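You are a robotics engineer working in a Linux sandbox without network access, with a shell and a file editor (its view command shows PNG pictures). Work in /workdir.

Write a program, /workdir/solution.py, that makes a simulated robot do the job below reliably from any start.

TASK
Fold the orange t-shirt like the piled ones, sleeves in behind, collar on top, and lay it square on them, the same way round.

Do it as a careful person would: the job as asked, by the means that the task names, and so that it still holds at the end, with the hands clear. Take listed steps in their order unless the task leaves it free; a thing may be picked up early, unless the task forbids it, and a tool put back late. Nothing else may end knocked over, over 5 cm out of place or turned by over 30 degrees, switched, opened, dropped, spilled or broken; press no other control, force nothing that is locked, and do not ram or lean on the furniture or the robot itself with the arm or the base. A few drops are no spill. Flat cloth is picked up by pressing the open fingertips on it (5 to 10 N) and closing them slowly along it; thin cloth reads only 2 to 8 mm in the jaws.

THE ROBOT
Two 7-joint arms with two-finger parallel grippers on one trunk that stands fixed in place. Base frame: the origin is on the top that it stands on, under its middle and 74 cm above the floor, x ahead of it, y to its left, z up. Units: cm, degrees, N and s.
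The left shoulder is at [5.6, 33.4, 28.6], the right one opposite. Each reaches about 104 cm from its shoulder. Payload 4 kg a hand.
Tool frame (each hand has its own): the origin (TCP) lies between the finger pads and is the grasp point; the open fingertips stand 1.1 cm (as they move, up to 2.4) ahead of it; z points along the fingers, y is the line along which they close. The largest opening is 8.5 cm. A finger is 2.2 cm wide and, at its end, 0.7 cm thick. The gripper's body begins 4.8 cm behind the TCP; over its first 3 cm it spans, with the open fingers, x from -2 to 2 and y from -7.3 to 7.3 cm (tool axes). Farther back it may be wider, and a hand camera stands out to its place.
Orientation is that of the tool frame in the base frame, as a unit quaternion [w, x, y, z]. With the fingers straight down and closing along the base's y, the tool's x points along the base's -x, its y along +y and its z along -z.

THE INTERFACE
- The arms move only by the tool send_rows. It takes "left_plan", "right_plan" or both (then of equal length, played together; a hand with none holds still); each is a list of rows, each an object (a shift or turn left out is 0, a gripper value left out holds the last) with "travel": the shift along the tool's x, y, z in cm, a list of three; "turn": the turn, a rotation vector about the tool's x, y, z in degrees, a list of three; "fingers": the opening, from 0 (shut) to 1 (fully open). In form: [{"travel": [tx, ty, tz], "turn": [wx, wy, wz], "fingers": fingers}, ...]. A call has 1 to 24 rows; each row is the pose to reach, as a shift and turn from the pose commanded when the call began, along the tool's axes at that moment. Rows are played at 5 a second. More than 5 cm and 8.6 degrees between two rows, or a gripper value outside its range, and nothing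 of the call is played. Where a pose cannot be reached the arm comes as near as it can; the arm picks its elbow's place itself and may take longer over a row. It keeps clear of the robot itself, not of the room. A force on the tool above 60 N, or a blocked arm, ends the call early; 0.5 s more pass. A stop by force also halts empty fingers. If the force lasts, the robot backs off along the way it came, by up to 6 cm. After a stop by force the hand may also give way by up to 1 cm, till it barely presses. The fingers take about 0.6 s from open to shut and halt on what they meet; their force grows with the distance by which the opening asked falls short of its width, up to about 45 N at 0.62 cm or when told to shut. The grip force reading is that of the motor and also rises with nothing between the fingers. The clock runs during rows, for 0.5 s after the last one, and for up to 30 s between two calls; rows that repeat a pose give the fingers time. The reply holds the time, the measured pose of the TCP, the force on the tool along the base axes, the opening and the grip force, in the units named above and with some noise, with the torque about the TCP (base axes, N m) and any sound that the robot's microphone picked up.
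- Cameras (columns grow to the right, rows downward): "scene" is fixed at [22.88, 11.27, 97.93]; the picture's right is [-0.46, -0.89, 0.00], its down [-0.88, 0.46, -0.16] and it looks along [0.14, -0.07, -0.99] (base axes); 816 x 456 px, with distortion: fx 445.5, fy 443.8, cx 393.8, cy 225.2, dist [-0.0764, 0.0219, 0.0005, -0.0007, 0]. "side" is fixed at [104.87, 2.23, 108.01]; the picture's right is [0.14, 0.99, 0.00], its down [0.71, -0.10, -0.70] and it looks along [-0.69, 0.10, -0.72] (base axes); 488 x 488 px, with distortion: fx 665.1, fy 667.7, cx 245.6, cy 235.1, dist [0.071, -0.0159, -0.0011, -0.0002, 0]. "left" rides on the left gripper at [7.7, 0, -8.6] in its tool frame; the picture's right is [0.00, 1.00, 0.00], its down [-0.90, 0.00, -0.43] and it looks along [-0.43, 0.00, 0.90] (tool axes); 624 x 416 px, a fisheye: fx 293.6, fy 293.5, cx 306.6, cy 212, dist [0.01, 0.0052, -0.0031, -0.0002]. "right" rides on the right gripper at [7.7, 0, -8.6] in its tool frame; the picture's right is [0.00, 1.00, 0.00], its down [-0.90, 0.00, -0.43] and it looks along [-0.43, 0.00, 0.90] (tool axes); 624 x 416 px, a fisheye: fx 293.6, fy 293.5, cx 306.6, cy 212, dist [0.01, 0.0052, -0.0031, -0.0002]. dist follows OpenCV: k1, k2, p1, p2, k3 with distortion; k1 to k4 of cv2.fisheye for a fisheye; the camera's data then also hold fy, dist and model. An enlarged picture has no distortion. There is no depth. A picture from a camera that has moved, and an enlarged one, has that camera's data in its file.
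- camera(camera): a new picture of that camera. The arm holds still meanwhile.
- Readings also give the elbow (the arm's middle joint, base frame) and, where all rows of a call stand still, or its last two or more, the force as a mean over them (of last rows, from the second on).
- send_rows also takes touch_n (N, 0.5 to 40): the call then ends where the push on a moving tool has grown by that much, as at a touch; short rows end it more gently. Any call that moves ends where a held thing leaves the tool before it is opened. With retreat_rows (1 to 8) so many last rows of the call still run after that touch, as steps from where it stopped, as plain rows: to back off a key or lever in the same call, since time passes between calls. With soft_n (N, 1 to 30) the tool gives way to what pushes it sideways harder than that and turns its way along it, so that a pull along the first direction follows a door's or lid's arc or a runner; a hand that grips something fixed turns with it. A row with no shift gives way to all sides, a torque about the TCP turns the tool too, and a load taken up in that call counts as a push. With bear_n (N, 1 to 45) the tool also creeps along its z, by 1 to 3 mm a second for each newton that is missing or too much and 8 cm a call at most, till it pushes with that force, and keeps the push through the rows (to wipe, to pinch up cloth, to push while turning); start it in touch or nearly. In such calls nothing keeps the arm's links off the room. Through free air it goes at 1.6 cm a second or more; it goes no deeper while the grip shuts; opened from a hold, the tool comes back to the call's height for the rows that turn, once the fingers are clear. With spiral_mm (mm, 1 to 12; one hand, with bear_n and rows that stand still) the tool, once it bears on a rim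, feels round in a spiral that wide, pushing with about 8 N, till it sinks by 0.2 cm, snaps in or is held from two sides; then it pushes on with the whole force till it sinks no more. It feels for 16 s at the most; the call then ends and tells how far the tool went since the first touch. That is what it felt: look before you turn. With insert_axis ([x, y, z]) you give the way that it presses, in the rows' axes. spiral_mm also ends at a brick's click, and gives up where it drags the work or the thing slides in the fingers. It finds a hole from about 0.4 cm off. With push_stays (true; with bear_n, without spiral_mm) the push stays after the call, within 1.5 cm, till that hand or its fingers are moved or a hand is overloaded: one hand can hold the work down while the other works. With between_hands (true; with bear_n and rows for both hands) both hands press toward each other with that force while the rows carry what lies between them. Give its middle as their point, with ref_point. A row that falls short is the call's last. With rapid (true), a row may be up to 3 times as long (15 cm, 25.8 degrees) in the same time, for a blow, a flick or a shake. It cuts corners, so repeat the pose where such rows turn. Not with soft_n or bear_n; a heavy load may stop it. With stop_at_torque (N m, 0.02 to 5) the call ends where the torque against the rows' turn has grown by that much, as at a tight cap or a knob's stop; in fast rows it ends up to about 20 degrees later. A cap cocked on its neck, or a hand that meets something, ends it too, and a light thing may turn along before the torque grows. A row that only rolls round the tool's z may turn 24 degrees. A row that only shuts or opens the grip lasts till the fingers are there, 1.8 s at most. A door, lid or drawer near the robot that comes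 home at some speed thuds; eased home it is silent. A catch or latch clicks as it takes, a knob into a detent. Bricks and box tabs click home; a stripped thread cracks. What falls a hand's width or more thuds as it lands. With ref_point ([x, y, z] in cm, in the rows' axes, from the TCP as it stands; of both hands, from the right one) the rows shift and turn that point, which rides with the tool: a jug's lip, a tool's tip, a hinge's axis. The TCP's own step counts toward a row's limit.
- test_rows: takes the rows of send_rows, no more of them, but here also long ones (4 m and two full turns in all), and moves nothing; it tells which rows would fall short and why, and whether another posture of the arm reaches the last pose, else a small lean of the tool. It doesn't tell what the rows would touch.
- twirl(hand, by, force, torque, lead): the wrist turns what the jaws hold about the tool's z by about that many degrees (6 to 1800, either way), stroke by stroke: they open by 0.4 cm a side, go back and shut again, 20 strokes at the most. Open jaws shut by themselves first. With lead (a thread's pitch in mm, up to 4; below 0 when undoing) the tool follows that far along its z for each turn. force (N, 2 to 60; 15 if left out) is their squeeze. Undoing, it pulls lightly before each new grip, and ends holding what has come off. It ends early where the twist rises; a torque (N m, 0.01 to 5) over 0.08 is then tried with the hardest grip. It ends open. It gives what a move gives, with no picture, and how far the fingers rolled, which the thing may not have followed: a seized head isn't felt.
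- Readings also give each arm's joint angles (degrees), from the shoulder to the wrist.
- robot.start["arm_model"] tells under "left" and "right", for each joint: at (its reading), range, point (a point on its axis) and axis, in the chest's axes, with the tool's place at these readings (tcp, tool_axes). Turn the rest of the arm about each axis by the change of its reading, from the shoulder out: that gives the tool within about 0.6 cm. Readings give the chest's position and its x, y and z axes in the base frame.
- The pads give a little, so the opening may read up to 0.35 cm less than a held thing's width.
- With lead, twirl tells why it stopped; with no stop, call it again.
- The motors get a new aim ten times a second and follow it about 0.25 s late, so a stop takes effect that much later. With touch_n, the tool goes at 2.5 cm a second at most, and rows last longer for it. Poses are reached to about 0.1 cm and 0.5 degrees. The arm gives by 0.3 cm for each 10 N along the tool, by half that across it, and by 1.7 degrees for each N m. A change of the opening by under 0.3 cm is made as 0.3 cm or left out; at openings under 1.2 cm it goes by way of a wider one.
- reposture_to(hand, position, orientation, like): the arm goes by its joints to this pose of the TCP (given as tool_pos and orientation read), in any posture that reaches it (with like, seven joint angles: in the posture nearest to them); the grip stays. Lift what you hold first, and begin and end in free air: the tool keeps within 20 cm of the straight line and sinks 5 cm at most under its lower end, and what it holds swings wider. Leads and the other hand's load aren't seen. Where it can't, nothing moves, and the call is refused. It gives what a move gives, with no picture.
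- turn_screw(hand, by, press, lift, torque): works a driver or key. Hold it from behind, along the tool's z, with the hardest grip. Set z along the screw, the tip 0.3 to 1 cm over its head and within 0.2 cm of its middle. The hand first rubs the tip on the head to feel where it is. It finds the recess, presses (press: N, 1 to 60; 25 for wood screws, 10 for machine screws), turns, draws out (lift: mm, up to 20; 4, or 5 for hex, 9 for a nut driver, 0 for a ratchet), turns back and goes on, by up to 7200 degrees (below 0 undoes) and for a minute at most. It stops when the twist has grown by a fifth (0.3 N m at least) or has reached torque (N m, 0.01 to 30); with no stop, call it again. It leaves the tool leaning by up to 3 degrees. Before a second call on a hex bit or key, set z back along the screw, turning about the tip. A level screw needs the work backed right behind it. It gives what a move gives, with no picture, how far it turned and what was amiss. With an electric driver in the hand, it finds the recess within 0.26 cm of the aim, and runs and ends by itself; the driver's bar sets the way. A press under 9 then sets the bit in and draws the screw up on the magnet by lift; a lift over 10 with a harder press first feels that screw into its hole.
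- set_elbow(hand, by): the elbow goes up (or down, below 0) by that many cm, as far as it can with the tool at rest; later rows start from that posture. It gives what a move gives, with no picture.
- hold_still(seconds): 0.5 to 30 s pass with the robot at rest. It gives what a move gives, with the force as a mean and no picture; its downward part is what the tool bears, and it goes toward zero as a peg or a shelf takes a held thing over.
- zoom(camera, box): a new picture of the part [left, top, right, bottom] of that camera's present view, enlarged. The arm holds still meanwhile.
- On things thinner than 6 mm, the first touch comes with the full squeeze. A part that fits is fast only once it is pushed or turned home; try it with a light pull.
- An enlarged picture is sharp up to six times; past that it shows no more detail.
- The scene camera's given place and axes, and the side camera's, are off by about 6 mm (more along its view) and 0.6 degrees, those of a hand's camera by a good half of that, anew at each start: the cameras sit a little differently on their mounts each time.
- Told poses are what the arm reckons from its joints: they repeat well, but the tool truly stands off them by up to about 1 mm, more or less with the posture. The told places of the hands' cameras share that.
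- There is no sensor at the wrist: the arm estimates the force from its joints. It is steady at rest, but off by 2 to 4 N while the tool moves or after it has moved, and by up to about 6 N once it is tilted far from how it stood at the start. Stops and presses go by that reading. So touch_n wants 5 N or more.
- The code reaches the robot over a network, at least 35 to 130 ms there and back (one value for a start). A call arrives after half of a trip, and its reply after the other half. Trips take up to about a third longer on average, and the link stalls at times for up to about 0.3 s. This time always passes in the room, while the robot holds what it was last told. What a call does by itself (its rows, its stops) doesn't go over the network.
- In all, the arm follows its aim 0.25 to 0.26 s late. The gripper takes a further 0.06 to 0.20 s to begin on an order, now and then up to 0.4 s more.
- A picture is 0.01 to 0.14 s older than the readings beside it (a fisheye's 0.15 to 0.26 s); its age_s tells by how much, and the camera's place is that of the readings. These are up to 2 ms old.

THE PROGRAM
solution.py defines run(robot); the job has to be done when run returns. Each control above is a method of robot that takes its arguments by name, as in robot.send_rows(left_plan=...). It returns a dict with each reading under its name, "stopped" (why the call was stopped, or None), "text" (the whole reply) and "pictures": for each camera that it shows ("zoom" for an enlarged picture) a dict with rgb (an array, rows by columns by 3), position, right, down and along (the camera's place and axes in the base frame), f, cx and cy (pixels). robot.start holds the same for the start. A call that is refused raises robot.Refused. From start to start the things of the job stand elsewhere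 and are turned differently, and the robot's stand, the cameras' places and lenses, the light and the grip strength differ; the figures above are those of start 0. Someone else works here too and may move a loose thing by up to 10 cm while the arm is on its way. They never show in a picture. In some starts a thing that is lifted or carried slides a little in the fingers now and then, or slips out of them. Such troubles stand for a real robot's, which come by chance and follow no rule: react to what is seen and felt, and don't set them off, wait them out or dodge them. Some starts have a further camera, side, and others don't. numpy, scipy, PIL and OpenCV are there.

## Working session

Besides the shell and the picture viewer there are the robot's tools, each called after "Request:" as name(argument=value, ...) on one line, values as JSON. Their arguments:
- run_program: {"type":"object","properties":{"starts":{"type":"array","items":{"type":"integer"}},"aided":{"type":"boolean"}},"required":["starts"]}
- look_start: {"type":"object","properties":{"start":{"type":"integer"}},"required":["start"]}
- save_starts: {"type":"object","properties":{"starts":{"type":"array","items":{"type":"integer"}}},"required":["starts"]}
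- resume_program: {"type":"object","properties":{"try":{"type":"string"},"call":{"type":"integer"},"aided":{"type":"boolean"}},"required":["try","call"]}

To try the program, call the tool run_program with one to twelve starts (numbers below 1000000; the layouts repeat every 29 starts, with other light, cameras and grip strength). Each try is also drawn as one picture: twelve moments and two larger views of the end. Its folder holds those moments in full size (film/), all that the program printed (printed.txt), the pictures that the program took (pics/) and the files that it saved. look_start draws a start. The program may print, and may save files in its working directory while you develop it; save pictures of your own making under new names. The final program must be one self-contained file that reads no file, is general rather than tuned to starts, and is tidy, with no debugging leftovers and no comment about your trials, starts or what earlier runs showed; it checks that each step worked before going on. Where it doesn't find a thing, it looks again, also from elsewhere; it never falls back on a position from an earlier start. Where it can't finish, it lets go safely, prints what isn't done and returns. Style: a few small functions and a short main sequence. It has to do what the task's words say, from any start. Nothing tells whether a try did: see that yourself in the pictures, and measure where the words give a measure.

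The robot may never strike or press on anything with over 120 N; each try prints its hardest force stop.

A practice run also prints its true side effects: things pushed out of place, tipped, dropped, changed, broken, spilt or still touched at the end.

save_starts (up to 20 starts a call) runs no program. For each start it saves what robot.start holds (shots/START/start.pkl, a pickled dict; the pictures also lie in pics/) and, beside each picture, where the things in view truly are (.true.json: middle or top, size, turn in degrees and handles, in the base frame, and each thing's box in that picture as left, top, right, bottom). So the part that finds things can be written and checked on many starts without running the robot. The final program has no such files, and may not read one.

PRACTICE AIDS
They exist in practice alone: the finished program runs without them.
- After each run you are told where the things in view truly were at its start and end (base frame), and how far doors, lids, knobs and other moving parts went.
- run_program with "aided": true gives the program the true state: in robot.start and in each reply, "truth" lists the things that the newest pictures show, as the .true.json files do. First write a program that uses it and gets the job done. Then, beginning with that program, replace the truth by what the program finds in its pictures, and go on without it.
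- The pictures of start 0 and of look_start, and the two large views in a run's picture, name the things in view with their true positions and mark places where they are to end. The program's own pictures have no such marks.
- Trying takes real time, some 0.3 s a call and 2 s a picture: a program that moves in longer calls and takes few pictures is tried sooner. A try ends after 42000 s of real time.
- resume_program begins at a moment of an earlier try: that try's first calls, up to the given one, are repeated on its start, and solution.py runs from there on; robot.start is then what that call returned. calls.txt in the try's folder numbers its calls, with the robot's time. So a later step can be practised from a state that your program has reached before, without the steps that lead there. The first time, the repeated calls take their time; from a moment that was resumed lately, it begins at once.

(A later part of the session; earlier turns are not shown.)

```bash
cd /workdir; cat dev/mock.py; cat tmp/m2.py; cat tmp/m3.py; cat tmp/v.py; cat dev/build.py; ls dev tmp runs
```

```text
"""Runs the built program on the local cloth world."""
import os; os.environ['OMP_NUM_THREADS']='1'; os.environ['OPENBLAS_NUM_THREADS']='1'
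import sys,pickle,json,time,types,numpy as np,cv2
sys.path.insert(0,'/workdir/dev'); cv2.setNumThreads(1)
from scipy.spatial.transform import Rotation as Rot
from multiprocessing import Pool
import cam,build,bench
from bench import Bench,P,CL,HANDS,xy,heading
from sheet import sheet
from ik import Arm
STAND={**{i:'A' for i in (0,1,3,7,8,10,11,13,14,16,17,19,24,28)},**{i:'B' for i in (2,4,5,6,15,18,20,21,22,23,25,26,27)},9:'C',12:'C'}
def load(*extra):
    S=types.ModuleType('S'); exec(compile(build.build(*extra),'solution.py','exec'),S.__dict__); return S
def heap(k,seed):
    f='/workdir/tmp/heap_%s_%d.pkl'%(''.join(c for c in str(k) if c.isalnum()),seed)
    if not os.path.exists(f):
        b=Bench(**k); b.posts=[]; b.c.flat(0,1,True); rng=np.random.default_rng(seed); g=-15+20.5j
        b.pinch({'left':P(g,0,rng.uniform(-40,40))}); y=b.p['left'][3]; j=lambda:complex(*rng.normal(size=2))*4
        b.go({'left':P(np.array([g-8j,-15,-15+j(),-15+j(),-15+j(),-15,-15+16j]),[30,58,45,33,22,14,1.5],y+np.array([0,1,2,3,3,3,3])*rng.uniform(-40,40))})
        b.go({'left':b.p['left']+P(0,np.array([0,10]),0)},3); b.wait(1); pickle.dump(b.c.x.copy(),open(f,'wb'))
    return pickle.load(open(f,'rb'))
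def rect(S,top):
    ring=S.outline(top); ring=ring[(ring.real>S.MAP.real.min()+1)&(np.abs(ring.imag)<88)&(ring.real<98)]; best=None
    for a in heading(np.arange(-45,45,.5)):
        q=xy(S.MAP[::2,::2][top[::2,::2]]/a); lo,hi=q.min(0),q.max(0); r=xy(ring/a); e=np.minimum(np.abs(r-lo),np.abs(r-hi)).min(1).mean()
        if best is None or e<best[0]: best=e,complex(*(lo+hi)/2)*a,a,*(hi-lo)/2
    return best[1:]
class Out(BaseException): pass
class Mock:
    class Refused(Exception): pass
    def __init__(s,S,i,k,layers,begin):
        s.S=S; s.start=pickle.load(open(f'/workdir/shots/{i%29}/start.pkl','rb')); s.st={a:v for a,v in s.start.items() if a!='pictures'}
        tr=json.load(open(f'/workdir/shots/{i%29}/pics/000_scene.true.json'))['things']; b=[t for t in tr if 'blue' in t['name']][0]
        s.top,s.foreign=pickle.load(open('/workdir/tmp/tables.pkl','rb'))[STAND[i%29]]; S.find_table=lambda p:(s.top,s.foreign); S.from_above=s.above
        s.w=w=Bench(layers=layers,**k); w.pile=(complex(*b['centre'][:2]),heading(b['yaw']+90)); s.pile=S.Frame(*w.pile); w.top=rect(S,s.top); w.wall=73 if STAND[i%29]=='C' else None
        s.stand=STAND[i%29]; s.wa=np.degrees(np.angle(w.top[1]))%90+90
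        o=tr[0]; ctr=complex(*o['centre'][:2]); tip=complex(*o['own_corners'][3][:2]); c=w.c
        c.x[:]=heap(k,i%4); z=c.x[:,0]+1j*c.x[:,1]; z-=z.mean(); s1=complex(*w.at(-15+22j)[:2])-complex(*c.x[:,:2].mean(0)); c.x[:,:2]=xy((z-s1)*S.unit(tip-ctr)/S.unit(s1)+tip+2*S.unit(tip-ctr))
        if begin=='flat':
            sc=S.Scene([]); sc.pile=S.Box(s.pile,22,18); sc.clear=sc.clearance(); T=sc.sites(); j=S.folding_cost(sc,T).argmin(); c.flat(T.origin[j,0],T.ahead[j,0],True)
        c.x[:,2]+=4.2*np.array([w.ground(p)>0 for p in c.x]); w.wait(1)
        s.arm={h:Arm(m) for h,m in s.start['arm_model'].items()}; s.q={h:np.radians(s.st[h+'_joint angles']) for h in HANDS}
        s.film=[]; s.worst={}; s.cpu=0; s.notes=[]; s.n=0; s.clock=time.process_time()
    def R(s,h): return Rot.from_quat(np.roll(s.st[h+'_orientation'],-1))
    def begin(s):
        d=time.process_time()-s.clock; s.cpu+=d; s.w.wait(min(d,2)); s.st['stopped']=None; s.n+=1
        if s.w.t>s.TMAX: raise Out()
    def end(s,**k):
        for h,H in s.w.h.items():
            s.st[h+'_tool_pos']=list(H.goal[:,3]); s.st[h+'_orientation']=list(np.roll(Rot.from_matrix(H.goal[:,:3]).as_quat(),1)); s.st[h+'_grip_width']=min(.05+.3*H.layers,1) if H.grab else H.w
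        for h in HANDS: s.st[h+'_joint angles']=list(np.degrees(s.q[h]))
        s.st['time_s']=s.w.t; s.clock=time.process_time(); return dict(s.st,text='',**k)
    def reposture_to(s,hand,position,orientation,like=None):
        s.begin(); s.w.h[hand].set(np.array(position),Rot.from_quat(np.roll(orientation,-1))); s.w.t+=4; q=np.radians(like); R=Rot.from_quat(np.roll(orientation,-1)).as_matrix()
        if s.n>3: s.notes.append('~%s%s%d'%(hand[0],s.where()[-3][:4],np.degrees(s.q[hand][2])))
        q=min((q+np.eye(7)[6]*a for a in np.arange(-2.8,2.9,.4)),key=lambda q:np.linalg.norm(s.arm[hand].fk(q)[1]-R))
        for _ in range(40): q=s.arm[hand].step(q,np.array(position),R,bias=lambda q,a:-.3*np.eye(7)[2]*q[2])
        s.q[hand]=q; return s.end()
    def hold_still(s,seconds): s.begin(); s.w.wait(seconds); return s.end()
    def audit(s,goal):
        S=s.S; B={}; st=dict(s.st)
        for h,(p,R,_) in goal.items(): st[h+'_tool_pos']=p; st[h+'_orientation']=np.roll(R.as_quat(),1)
        for h in S.HANDS:
            r=S.Rig.__new__(S.Rig); r.state=st; r.yaw={h:S.bearing(complex(*(st[h+'_tool_pos']-r.tool(h)[1].apply([0,0,31]))[:2])-S.BASE[h])}; Q=r.pose(h); k,B[h]=S.posture(h,Q); s.note('strain',k[0],(h,Q.round()))
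            if s.w.wall: s.note('wall',B[h][0,:10,0].max()+3,h)
        s.note('clash',-S.gaps(B['left'],B['right'])[0,0],'')
    def audit2(s):
        B={}
        for h in HANDS:
            p,R,_,J=s.arm[h].fk(s.q[h]); hb=s.S.HAND_BALLS; L=np.array([a+t*(J[3]-a) for a in (J[5],J[1]) for t in (.25,.5,.75,1)])
            B[h]=np.r_[np.c_[p+2.4*R[:,2]+hb[:,:3]@R.T,hb[:,3]],np.c_[L,np.full(8,5.2)]][None]
            z=B[h][0,:,0]+1j*B[h][0,:,1]
            if s.stand=='A': s.note('back',((z-(6+33j))/heading(s.wa)).real.max()+5.2,h[0])
            s.note('post',-s.S.gaps(B[h][:,:13],s.S.FIXED_BALLS[None])[0,0],h[0])
        s.note('meet',-s.S.gaps(B['left'],B['right'])[0,0],'')
    def where(s):
        f=sys._getframe(1); st=[]
        while f:
            if f.f_code.co_filename=='solution.py' and f.f_code.co_name not in ('call','move','run','lay_flat','picture'): st.append(f.f_code.co_name[:6])
            f=f.f_back
        return st[::-1]
    def note(s,k,v,what):
        if v<={'strain':8,'wall':70,'clash':-1,'elbow':80,'limit':-.5,'back':19,'meet':-1.5,'post':0}[k]: return
        k=k[0]+':'+'/'.join(s.where()[-3:])
        if v>s.worst.get(k,(-99,))[0]: s.worst[k]=(round(float(v)),s.n,what if isinstance(what,str) else what[0][0]+str(what[1].astype(int).tolist()).replace(' ',''))
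    def send_rows(s,left_plan=None,right_plan=None,touch_n=None,bear_n=None,**k):
        s.begin(); plans={h:p for h,p in (('left',left_plan),('right',right_plan)) if p}; json.dumps(plans)
        assert len({len(p) for p in plans.values()})==1 and all(len(p)<=24 for p in plans.values())
        base={h:(np.array(s.st[h+'_tool_pos']),s.R(h)) for h in plans}; last=dict(base); R_=[]
        for rows in zip(*plans.values()):
            goal={}
            for h,r in zip(plans,rows):
                p0,R0=base[h]; p=p0+R0.apply(r['travel']); R=R0*Rot.from_rotvec(r['turn'],degrees=True); a,Ra=last[h]; last[h]=p,R
                assert np.linalg.norm(p-a)<=5 and np.degrees((Ra.inv()*R).magnitude())<=8.6,(p-a,np.degrees((Ra.inv()*R).magnitude())); assert 0<=r.get('fingers',0)<=1
                goal[h]=(p,R,r['fingers']*8.5 if 'fingers' in r else None)
            R_.append(goal); touch_n or s.audit(goal)
            for h,(p,R,_) in goal.items():
                q=s.q[h]=s.arm[h].step(s.q[h],p,R.as_matrix(),n=3); s.note('elbow',abs(np.degrees(q[2])),h[0]); m=np.degrees(np.maximum(q-s.arm[h].hi,s.arm[h].lo-q)); s.note('limit',m.max(),h[0]+str(m.argmax()+1))
            touch_n or s.audit2()
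        had={h for h,H in s.w.h.items() if H.grab}
        if s.w.play(R_,bool(touch_n)): s.st['stopped']='touch'
        for h,H in s.w.h.items():
            if H.grab and h not in had: s.notes.append('%s@%s'%(h[0],str(np.unique(np.round(H.grab[4]/5)*5)[:3]).replace(' ','').replace('.','')))
        return s.end()
    def camera(s,camera):
        s.begin()
        if camera in ('scene','side'): return s.end(pictures={})
        R=s.R(camera); pic={k:v for k,v in s.start['pictures'][camera].items() if k!='rgb'}
        pic.update(position=np.array(s.st[camera+'_tool_pos'])+R.apply([7.7,0,-8.6]),right=R.apply([0,1,0]),down=R.apply([-.902,0,-.431]),along=R.apply([-.431,0,.902]),x=s.w.c.x.copy())
        if pic['position'][2]>35 and (not s.film or np.abs(s.lastx-pic['x']).max()>1.5): s.shot(); s.lastx=pic['x']
        s.end(); return dict(pictures={camera:pic},text='',stopped=None)
    def shot(s):
        pic=dict(position=np.array([30,0,3000.]),x=s.w.c.x); im=s.above(pic,0,False)[...,::-1]
        o=(s.w.c.x.max(0)+s.w.c.x.min(0))/2; r,c=int(np.clip((o[0]+20)*4,140,340)),int(np.clip((o[1]+90)*4,140,580))
        s.film.append((im[r-140:r+140,c-140:c+140][::-1,::-1].copy(),'%d %s'%(s.n,s.op+('x%d'%s.w.c.crossings())*bool(s.w.c.crossings()))))
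    op=''
    def above(s,pic,height,clip=True):
        S=s.S; im=np.where(s.top[...,None],np.uint8([190,165,120]),np.uint8([150,135,115])); C=pic['position']; c=s.w.c
        def px(Q): q=C+(Q-C)*((C[2]-height)/np.maximum(C[2]-Q[...,2:],1)); return (q[...,1::-1]-[-90,-20])*4
        shape=s.pile.world(np.array([-11.2-9.2j,-11.2+9.2j,9.5+9.2j,11.2+5.3j,9.3+2j,9.3-2j,11.2-5.3j,9.5-9.2j])); cv2.fillPoly(im,[np.rint(4*px(np.c_[xy(shape),np.full(8,3.)])).astype(np.int32)],(50,100,170),shift=2)
        x=pic['x']; m,uv,n,front,pos=c.draw(np.c_[px(x),x[:,2]],480,720,x); col=c.colours(uv,n,front,pos); ok=(pos[:,2]>-1)|~s.top[m]; col=np.where(ok[:,None],col,im[m]); im[m]=col
        Z=np.zeros(m.shape,np.float32); Z[m]=pos[:,2]; ao=np.clip(cv2.dilate(Z,np.ones((3,3)))-Z,0,1.2)*m; im=im*(1-.4*ao/1.2)[...,None]
        if clip:
            p=cam.project(pic,np.dstack([S.MAP.real,S.MAP.imag,np.full(S.MAP.shape,height)])[::2,::2]); ok=(p[...,0]>0)&(p[...,0]<624)&(p[...,1]>0)&(p[...,1]<416)&~((p[...,1]>290)&(np.abs(p[...,0]-307)<190))
            im=im*ok.repeat(2,0).repeat(2,1)[...,None]
        return im.astype(np.uint8)
    def score(s):
        b=s.w; uv,n,front,pos=b.heights(); q=(pos[:,0]+1j*pos[:,1]-b.pile[0])/b.pile[1]
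        e=np.array([q.real.max()-11.45,-q.real.min()-11.45,q.imag.max()-9.45,-q.imag.min()-9.45]); top=front&(uv.real>-27)&(np.abs(uv.imag)<12)
        if top.sum()<10: return 'BAD none'
        lo,hi=np.percentile(q.imag[top],[1,99]); st=max(lo-q.imag.min(),q.imag.max()-hi); neck=(complex(*b.at(-1.7)[:2])-b.pile[0])/b.pile[1]
        ok=np.abs(e).max()<2.5 and abs(np.ptp(q.real)-22.9)<2.5 and abs(np.ptp(q.imag)-18.9)<2.5 and st<1.6 and abs(neck.imag)<2.5 and top.mean()>.85
        return '%s z%.1f L%.1f W%.1f s%.1f e%s top%.2f'%('GOOD' if ok else 'BAD',pos[:,2].max()-4.2,np.ptp(q.real),np.ptp(q.imag),st,str(e.round(1).tolist()).replace(' ',''),top.mean())
def trial(i,kw):
    kw=dict(kw); V=kw.pop('V',0); k=CL[kw.pop('cloth',i%len(CL))]; layers=kw.pop('layers','all'); begin=kw.pop('begin',''); Mock.TMAX=kw.pop('TMAX',450); extra=kw.pop('extra',())
    S=load(*extra); S.__dict__.update(kw); m=Mock(S,i,k,layers,begin); t=time.time()
    S.print=lambda *a,**k:print(*a,**k) if k else m.notes.append('<'+' '.join(map(str,a))+'>')
    bc=S.broad_corner
    def bc2(scene,shirt):
        if m.n>20: return bc(scene,shirt)
        p=complex(*m.w.at(-15+22j)[:2]); return S.outermost(scene,shirt,lambda r:-np.abs(r-p))
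    S.broad_corner=bc2; pinch=S.pinch; init=S.Rig.__init__
    def init2(r,robot): init(r,robot); m.rig=r
    S.Rig.__init__=init2
    def pinch2(rig,scene,ways,*a,**k):
        m.op=sys._getframe(1).f_code.co_name[:6]; m.w.layers=layers if m.op=='pile_u' else 'top'; m.w.c.p['ghost']=m.op!='pile_u'; m.notes.append('|%s %.0f/%.0f'%(m.op,m.cost,sum(S.posture(h,w)[0].sum() for h,w in ways.items()))); return pinch(rig,scene,ways,*a,**k)
    S.pinch=pinch2; ch=S.cheapest
    def ch2(r): r=ch(r); m.cost=r[0]; return r
    S.cheapest=ch2
    if kw.get('STOP'):
        def stop(*a): m.notes.append('<FLAT>'); raise Out()
        setattr(S,kw['STOP'],stop)
    try: S.run(m)
    except Out: m.notes.append('<TMAX>')
    except Exception:
        import traceback; traceback.print_exc(limit=-4)
    m.shot(); pickle.dump(m.film,open(f'/workdir/tmp/film{i}.pkl','wb'))
    print(i,STAND[i%29],m.score(),'t%d act%d cpu%.0f wall%d'%(m.w.t,m.w.active,m.cpu,time.time()-t),' '.join(n for n in m.notes if V or '@' not in n)[:400],('\n      '+' '.join('%s=%d#%d%s'%(k,*v) for k,v in m.worst.items())) if m.worst else '',flush=True)
def show(ids,cols=10,w=150,out='/workdir/tmp/a.png'):
    ims,labs=[],[]
    for i in ids:
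        F=pickle.load(open(f'/workdir/tmp/film{i}.pkl','rb'))[:-1]; F=F+[(F[0][0]*0,'')]*(-len(F)%cols)
        ims+=[f for f,_ in F]; labs+=[('%d:'%i if j==0 else '')+l.split(' ')[-1] for j,(_,l) in enumerate(F)]
    cv2.imwrite(out,sheet(ims,cols,w,labs))
if __name__=='__main__':
    os.chdir('/workdir/tmp'); kw={a.split('=')[0]:eval(a.split('=',1)[1]) for a in sys.argv[1:] if '=' in a}; ids=[int(a) for a in sys.argv[1:] if '=' not in a]; cols=kw.pop('cols',10)
    with Pool(2,maxtasksperchild=1) as p: p.starmap(trial,[(i,kw) for i in ids],1)
    show(ids,cols,1500//cols)
import sys,pickle,json,time; sys.path.insert(0,'/workdir/dev')
import mock,numpy as np; from mock import *
S=mock.load(); T=pickle.load(open('/workdir/tmp/tables.pkl','rb'))
def scene(i):
    b=[t for t in json.load(open(f'/workdir/shots/{i}/pics/000_scene.true.json'))['things'] if 'blue' in t['name']][0]
    S.find_table=lambda p:T[STAND[i]]; sc=S.Scene([]); sc.pile=S.Box(S.Frame(complex(*b['centre'][:2]),heading(b['yaw']+90)),22,18); sc.clear=sc.clearance(); return sc
def pair(c,ang,z,pitches=(-50,-36,-24,-12,0,12,24,36,50),rolls=range(-40,61,10),half=6,flip=None):
    "best cost of hands at c +- half*i*heading(ang), left hand on +"
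    out=[]
    for h,sg in zip(HANDS,(1,-1)):
        r=sg*1j*heading(ang); P_=[]; 
        for f in (0,180):
            y=S.bearing(r)+f; y-=360*round((y-S.bearing(c+half*r-S.BASE[h]))/360)
            P_+=[S.make_pose(c+half*r,z,y,-r*(ro+1j*p)) for ro in rolls for p in pitches]
        P_=np.array(P_); k,B=S.posture(h,P_); k=k+(P_[:,4]**2+P_[:,5]**2)/2400; out.append((k,B,P_))
    C=out[0][0][:,None]+out[1][0]+S.over(4-S.gaps(out[0][1],out[1][1]))**2; i,j=np.unravel_index(C.argmin(),C.shape); return C[i,j],out[0][2][i],out[1][2][j]
if __name__=='__main__':
  for i in sorted(range(29),key=STAND.get):
    p=scene(i).pile.frame; a=S.bearing(p.ahead); a=S.wrap(2*a)/2
    R=[pair(p.world(x),a,z) for x,z in ((12.5,26),(8.5,26),(1,16),(-10.3,6.6))]
    print(i,STAND[i],np.round(p.origin),round(S.bearing(p.ahead)),' | '.join('%.0f %s %s'%(c,l[4:].round().astype(int),r[4:].round().astype(int)) for c,l,r in R))
import sys; sys.path.insert(0,'/workdir/tmp')
from m2 import *
def job(i):
    sc=scene(i); T=sc.sites()
    collars,hems=(T.world(end+S.FOLD*np.array([1j,-1j])) for end in (S.COLLAR_END,S.HEM_END))
    tk=np.minimum(sc.effort(collars,hems),sc.effort(hems,collars)); cr=sc.crowding(T.world(S.BODY))+.2*sc.crowding(T.world(S.SLEEVES)); base=tk+cr; R=[]; c=base.copy(); t=time.time()
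    for n in range(60):
        k=c.argmin()
        if c[k]>25: break
        F=S.Frame(T.origin[k,0],T.ahead[k,0]); W=F.world(S.WAIST); cost,ways=S.plan_piling(sc.pile.frame,S.Frame(W,F.ahead),6); per=sum(S.posture(h,w)[0] for h,w in ways.items())
        R.append((cost+base[k],tk[k],cr[k],cost,W,S.bearing(F.ahead),per)); c[((np.abs(T.world(S.WAIST)-W)<4.5)&(np.abs(T.ahead-F.ahead)<.3))[:,0]]=np.inf
    R.sort(key=lambda r:r[0]); f=lambda r:'%.0f+%.0f+%.0f (%.0f,%.0f) %.0f'%(*r[1:4],r[4].real,r[4].imag,r[5])
    print(i,STAND[i],np.round(sc.pile.frame.origin),round(S.bearing(sc.pile.frame.ahead)),'n%d %.1fs'%(len(R),(time.time()-t)/len(R)),' | '.join(map(f,R[:5])),R[0][6].round().astype(int),flush=True)
if __name__=='__main__':
    with Pool(2) as p: p.map(job,[int(a) for a in sys.argv[1:]],1)
import sys; sys.path.insert(0,'/workdir/dev'); from variants import write
W=lambda i,p,g=3,t=0,**k:dict(WAISTS=[dict(WAIST_INSET=i,PRESS=p,GAPE=g,WAIST_TWIST=t)]*3,**k)
write({3:W(1.0,6),13:W(1.5,6,4,90),6:W(1.3,10,STROKE=1),18:W(1.6,8,4.5,90),25:W(2.3,10,4.5),12:W(1.6,8,4,STROKE=1)},6000)
import sys
src=''.join(open('/workdir/src/'+f).read() for f in ('a_base.py','b_see.py','c_arm.py','d_job.py'))
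def build(*extra): return src+''.join('\n\n'+open('/workdir/dev/'+e).read() for e in extra)
if __name__=='__main__': open('/workdir/solution.py','w').write(build(*sys.argv[1:]))
dev:
base0.py
base1.py
bench.py
build.py
cam.py
cloth.py
e1.py
e2.py
e3.py
e4.py
fin.py
harness.py
ids.py
ik.py
jit.py
kin.py
lg.py
mock.py
mock0.py
mock1.py
q.py
replay.py
rows.py
sheet.py
stories.py
story.py
strips.py
tops.py
variants.py
world.py

runs:
003_start9
004_start9
005_start0
005_start1
005_start12
005_start17
005_start2
005_start21
005_start26
005_start3
005_start4
005_start5
005_start6
005_start7
006_start3
006_start4
008_start125
008_start154
008_start38
008_start67
008_start9
008_start96
009_start9
010_start38
011_start290
011_start291
011_start292
011_start294
011_start297
011_start299
011_start301
011_start302
011_start307
011_start308
011_start310
011_start312
012_start10
012_start12
012_start20
012_start24
012_start5
012_start9
013_start10
013_start12
013_start20
013_start24
013_start5
013_start9
014_start12
014_start13
014_start18
014_start25
014_start3
014_start6
015_start12
015_start13
015_start18
015_start25
015_start3
015_start6

tmp:
a.png
b.png
b1.py
b2.py
b3.py
b4.py
bg.sh
built.py
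c1.py
c2.py
c3.py
c4.py
d_job_A.py
film0.pkl
film1.pkl
film10.pkl
film11.pkl
film12.pkl
film13.pkl
film14.pkl
film15.pkl
film16.pkl
film17.pkl
film18.pkl
film19.pkl
film2.pkl
film20.pkl
film21.pkl
film22.pkl
film23.pkl
film24.pkl
film25.pkl
film26.pkl
film27.pkl
film28.pkl
film3.pkl
film4.pkl
film5.pkl
film6.pkl
film7.pkl
film8.pkl
film9.pkl
heap.pkl
heap_B10h19_0.pkl
heap_B10h19_1.pkl
heap_B10h19_2.pkl
heap_B10h19_3.pkl
heap_B13_1.pkl
heap_B13_3.pkl
heap_B14h20kindgridMUS04MUT09_1.pkl
heap_B14h20kindgridMUS04MUT09_3.pkl
heap_B22_0.pkl
heap_B22_2.pkl
heap_B7_0.pkl
heap_B7_2.pkl
heap_B8h255kindgrid_0.pkl
heap_B8h255kindgrid_2.pkl
ik2.py
log.txt
m0.txt
m1.py
m1.txt
m2.py
m2.txt
m3.py
mock0.png
mock1.png
mock10.png
mock11.png
mock12.png
mock16.png
mock17.png
mock2.png
mock20.png
mock21.png
mock24.png
mock25.png
mock26.png
mock3.png
mock4.png
mock5.png
mock6.png
mock7.png
mock9.png
mock_all.txt
rows_013_start10.pkl
rows_013_start12.pkl
rows_013_start20.pkl
rows_013_start24.pkl
rows_013_start5.pkl
rows_013_start9.pkl
rows_014_start12.pkl
rows_014_start13.pkl
rows_014_start18.pkl
rows_014_start25.pkl
rows_014_start3.pkl
rows_014_start6.pkl
s.png
s10.png
s12.png
s13.png
s18.png
s20.png
s24.png
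s25.png
s3.png
s5.png
s6.png
s9.png
sol_b3.py
src_b3
st10.png
st12.png
st20.png
st24.png
st5.png
st9.png
story.png
strip4_B10h19.pkl
strip4_B10h19y7690.pkl
strip4_B10h19y796.pkl
strip4_B13.pkl
strip4_B13y796.pkl
strip4_B14h20kindgridMUS04MUT09.pkl
strip4_B14h20kindgridMUS04MUT09y7690.pkl
strip4_B14h20kindgridMUS04MUT09y796.pkl
strip4_B20h19.pkl
strip4_B20h19y7690.pkl
strip4_B22.pkl
strip4_B22y796.pkl
strip4_B5h17.pkl
strip4_B5h17y7690.pkl
strip4_B7.pkl
strip4_B7y796.pkl
strip4_B8h255kindgrid.pkl
strip4_B8h255kindgridy796.pkl
strip_B10h19.pkl
strip_B10h19y077.pkl
strip_B10h19y084.pkl
strip_B13.pkl
strip_B13y077.pkl
strip_B13y084.pkl
strip_B14h20kindgridMUS04MUT09.pkl
strip_B14h20kindgridMUS04MUT09y077.pkl
strip_B14h20kindgridMUS04MUT09y084.pkl
strip_B22.pkl
strip_B22y077.pkl
strip_B22y084.pkl
strip_B7.pkl
strip_B7y077.pkl
strip_B7y084.pkl
strip_B8h255kindgrid.pkl
strip_B8h255kindgridy077.pkl
strip_B8h255kindgridy084.pkl
t1.py
t10.py
t11.py
t2.py
t3.py
t4.py
t5.py
t6.py
t7.py
t8.py
t9.py
tables.pkl
v.py
z.py
```

```bash
cd /workdir; cat dev/harness.py dev/variants.py; cat dev/fin.py; cat dev/strips.py; cat dev/lg.py; ls runs/015_start6 runs/015_start6/film | head -60
```

```text
import time as _time, sys as _sys
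_LOG = open('log.txt', 'w'); _T0 = _time.time(); _N = [0]
def log(*a): _LOG.write(' '.join(map(str, a)) + '\n'); _LOG.flush()
def _r(v, n=1): return str(np.round(np.asarray(v, float), n).tolist()).replace(' ', '').replace('.0,', ',').replace('.0]', ']')
def _c(z): return '(%.1f,%.1f)' % (np.real(z), np.imag(z))
def _where():
    f = _sys._getframe(2); st = []
    while f:
        if f.f_globals is globals() and not f.f_code.co_name.startswith(('_', '<')) and f.f_code.co_name not in ('call', 'move', 'run', 'picture'): st.append(f.f_code.co_name)
        f = f.f_back
    return '/'.join(st[::-1][-3:])
class _Out(BaseException): pass
_call = Rig.call
def _logged(self, control, **k):
    if _time.time() - _T0 > WALL and not self.holding: raise _Out()
    r = _call(self, control, **k); _N[0] += 1
    head = '%d t%.1f w%d %s %s' % (_N[0], self.state['time_s'], _time.time() - _T0, _where(), k.get('camera', ''))
    if control == 'camera':
        for t in r.get('truth') or []:
            if 'own_corners' in t: head += ' TRUTH own %s neck %s open %s top %s' % (_r(t['own_corners']), _r(t['neck']), t['lies_open'], t['top_z'])
    else:
        for h in HANDS:
            if h + '_plan' in k or k.get('hand') == h: head += ' | %s %s F%s w%s ff%.0f q%s' % (h[0], _r(self.pose(h)), _r(r[h + '_force'], 0), r[h + '_grip_width'], r[h + '_finger_force'], _r(r[h + '_joint angles'], 0))
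        odd = [l for l in r['text'].split('\n') if l and not l.startswith(('left_', 'right_', 'chest', 'time', 'truth')) and 'joints allow' not in l]
        if r['stopped'] or odd: head += ' !! %s %s' % (str(r['stopped'])[:110].replace('the force on the tool changed by as much as was asked; the commanded pose now', 'TOUCH'), str(odd)[:200] if not r['stopped'] else '')
    log(head); return r
Rig.call = _logged
def _spy(name, after):
    f = globals()[name]
    def _g(*a, **k):
        r = f(*a, **k); after(r, *a, **k); return r
    globals()[name] = _g
def _shots(r, rig, *a, **k):
    for c in ('scene', 'side'):
        if c in rig.robot.start['pictures']: rig.call('camera', camera=c)
_spy('carry', _shots)
_spy('match', lambda r, m, e, *a: log('   match n%d %.2f at %s %.0f area %d' % (sum(map(len, e)), r[1], _c(r[0].origin), bearing(r[0].ahead), area(m))))
_spy('choose_site', lambda r, *a: log('   site %.1f %s %.0f' % (r[0], _c(r[1].origin), bearing(r[1].ahead))))
_spy('find_pile', lambda r, *a: log('   pile', r and '%s %.1f %.1f x %.1f' % (_c(r.frame.origin), bearing(r.frame.ahead), r.length, r.width)))
_spy('box_round', lambda r, *a: log('   box %s %.1f %.1f x %.1f' % (_c(r.frame.origin), bearing(r.frame.ahead), r.length, r.width)))
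_pile_up = pile_up
WAISTS = []
def pile_up(rig, *a):
    v = WAISTS.pop(0) if WAISTS else {}; old = {k: globals()[k] for k in v}; globals().update(v); log('   WAIST', v)
    try: _pile_up(rig, *a)
    finally: globals().update(old)
    _shots(None, rig); log('   ALL', rig.call('camera', camera='scene').get('truth'))
_print = print
def print(*a, **k):
    _print(*a, **k)
    if not k: log('   PRINT', *a)
_run = run
def run(robot):
    v = VARIANTS.get((*robot.start['left_tool_pos'], *robot.start['right_tool_pos']), {}); globals().update(v); log(v)
    try: _run(robot)
    except _Out: print('wall')
    except Exception:
        import traceback; log(traceback.format_exc()); print('EXC')
WALL = 6000
VARIANTS = {}
import sys,pickle; sys.path.insert(0,'/workdir/dev'); import build
def write(V,wall=5400,extra=''):
    T={}
    for i,v in V.items():
        s=pickle.load(open(f'/workdir/shots/{i}/start.pkl','rb')); T[tuple(s['left_tool_pos']+s['right_tool_pos'])]=v; print(i,'side' in s['pictures'],end='; ')
    assert len(T)==len(V)
    open('/workdir/solution.py','w').write(build.build('harness.py')+'WALL = %d\nVARIANTS = %r\n'%(wall,T)+extra)
import sys,glob,os,re,json; sys.path.insert(0,'/workdir/dev')
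from cam import *; from sheet import sheet
heading=lambda d:np.exp(1j*np.radians(d))
def pile_of(run):
    i=int(run.split('start')[1])%29; b=[t for t in json.load(open(f'/workdir/shots/{i}/pics/000_scene.true.json'))['things'] if 'blue' in t['name']][0]
    return complex(*b['centre'][:2]),heading(b['yaw']+90)
def rect(p,o,a,z,S=11,half=17):
    g=(half-(np.arange(2*half*S)+.5)/S); W=o+a*(g[:,None]+1j*g[None]); uv=project(p,np.dstack([W.real,W.imag,np.full(W.shape,z)])).astype(np.float32)
    return cv2.remap(p['rgb'],uv[...,0],uv[...,1],cv2.INTER_CUBIC)[...,::-1].copy()
def boxes(im,S=11,half=17):
    for m,c in ((0,(255,120,0)),(2.5,(0,0,0))): cv2.rectangle(im,(round(S*(half-9.45-m)),round(S*(half-11.45-m))),(round(S*(half+9.45+m)),round(S*(half+11.45+m))),c,1)
    return im
def crop(p,c,r=20,N=374):
    u=project(p,np.array([c]))[0]; d=np.linalg.norm(np.array(c)-p['position']); k=r/d*p['f']; M=np.float32([[N/2/k,0,N/2-u[0]*N/2/k],[0,N/2/k,N/2-u[1]*N/2/k]]); return cv2.warpAffine(p['rgb'],M,(N,N),flags=cv2.INTER_CUBIC)[...,::-1].copy()
if __name__=='__main__':
    ims=[];labs=[]
    for run in sys.argv[1:]:
        o,a=pile_of(run); F=[f for f in sorted(glob.glob(f'/workdir/runs/{run}/pics/*.png'))]; last=lambda pat,k=1:load([f for f in F if re.search(pat,f)][-k])
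        ims+=[boxes(rect(last('left|right'),o,a,5.5)),crop(last('side',3),[o.real+10*a.real,o.imag+10*a.imag,16],24),crop(last('side',2),[o.real,o.imag,6]),crop(last('side'),[o.real,o.imag,6])]; labs+=[run,'','','']
    cv2.imwrite('/workdir/tmp/a.png',sheet(ims,4,None,labs))
"""flat, one side, strip, result, all in the frame of the strip / pile."""
import sys,glob,re,os; sys.path.insert(0,'/workdir/dev')
from fin import *
def looks(run):
    L=open(f'/workdir/runs/{run}/log.txt').read().split('\n'); F=sorted(glob.glob(f'/workdir/runs/{run}/pics/*.png')); F=[f for f in F if not os.path.basename(f).startswith('000') and re.search('left|right',f)]
    out=[];k=0
    for l in L:
        m=re.match(r'\d+ t\S+ w\d+ (\S+) (left|right)( TRUTH|$)',l)
        if m: out.append([m.group(1),F[k],None]); k+=1
        m=re.match(r'   match n\d+ \S+ at \((\S+),(\S+)\) (\S+)',l)
        if m and out: out[-1][2]=complex(float(m[1]),float(m[2])),heading(float(m[3]))
    return out
def grid(im,S,hx,hy,ys):
    for y in ys: cv2.line(im,(round(S*(hy-y)),0),(round(S*(hy-y)),im.shape[0]),(255,120,0),1)
    return im
def rect2(p,o,a,z,S,hx,hy):
    g=hx-(np.arange(int(2*hx*S))+.5)/S; h=hy-(np.arange(int(2*hy*S))+.5)/S; W=o+a*(g[:,None]+1j*h[None]); uv=project(p,np.dstack([W.real,W.imag,np.full(W.shape,z)])).astype(np.float32)
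    return cv2.remap(p['rgb'],uv[...,0],uv[...,1],cv2.INTER_CUBIC)[...,::-1].copy()
if __name__=='__main__':
    rows=[]; S=6.5
    for run in sys.argv[1:]:
        ims=[]; K=looks(run); T=[k for k in K if k[0].startswith('tuck_sides') and k[2]][-3:]
        for (w,f,fr),hy in zip(T,(27,27,14)): ims.append(grid(rect2(load(f),fr[0]-20.5*fr[1],fr[1],.6,S,24,hy),S,24,hy,(9.45,-9.45)))
        M=[k for k in K if 'misplace' in k[0] or 'check_fold' in k[0]]
        if M: o,a=pile_of(run); ims.append(cv2.resize(boxes(rect(load(M[-1][1]),o,a,5.5)),(int(48*S),)*2))
        if ims: im=np.hstack(ims); cv2.putText(im,run,(2,12),0,.45,(0,0,0),1); rows.append(im)
    W=max(i.shape[1] for i in rows); cv2.imwrite('/workdir/tmp/a.png',np.vstack([np.pad(i,((0,4),(0,W-i.shape[1]),(0,0))) for i in rows]))
import sys,re
run=sys.argv[1]; pat=sys.argv[2] if len(sys.argv)>2 else ''; fl=sys.argv[3] if len(sys.argv)>3 else ''
on=False
for l in open(f'/workdir/runs/{run}/log.txt'):
    l=l.rstrip()
    if re.match(r'\d+ t',l): on=bool(re.search(pat,' '.join(l.split()[:4])))
    if not on: continue
    if ' TRUTH' in l and 't' not in fl: continue
    if l.startswith('   ALL') and 'a' not in fl: continue
    if 'q' not in fl: l=re.sub(r' q\[[^]]*\]','',l)
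    if 'f' not in fl: l=re.sub(r' F\[[^]]*\]| ff\d+','',l)
    l=re.sub(r'!! stopped in row (\d+) \((\w)\w* hand\): (TOUCH|the force on the tool changed).*',r'TOUCH',l)
    print(l[:1500 if 'a' in fl else 330])
runs/015_start6:
calls.txt
film
film.png
log.txt
pics
printed.txt
solution.py

runs/015_start6/film:
00_0s.png
01_22s.png
02_42s.png
03_60s.png
04_70s.png
05_96s.png
06_101s.png
07_131s.png
08_144s.png
09_156s.png
10_185s.png
11_193s.png
```

```bash
cd /workdir; python3 dev/strips.py 015_start12 015_start6 015_start18 015_start25 015_start3 2>&1 | tail -20
```

```text
(no output)
```

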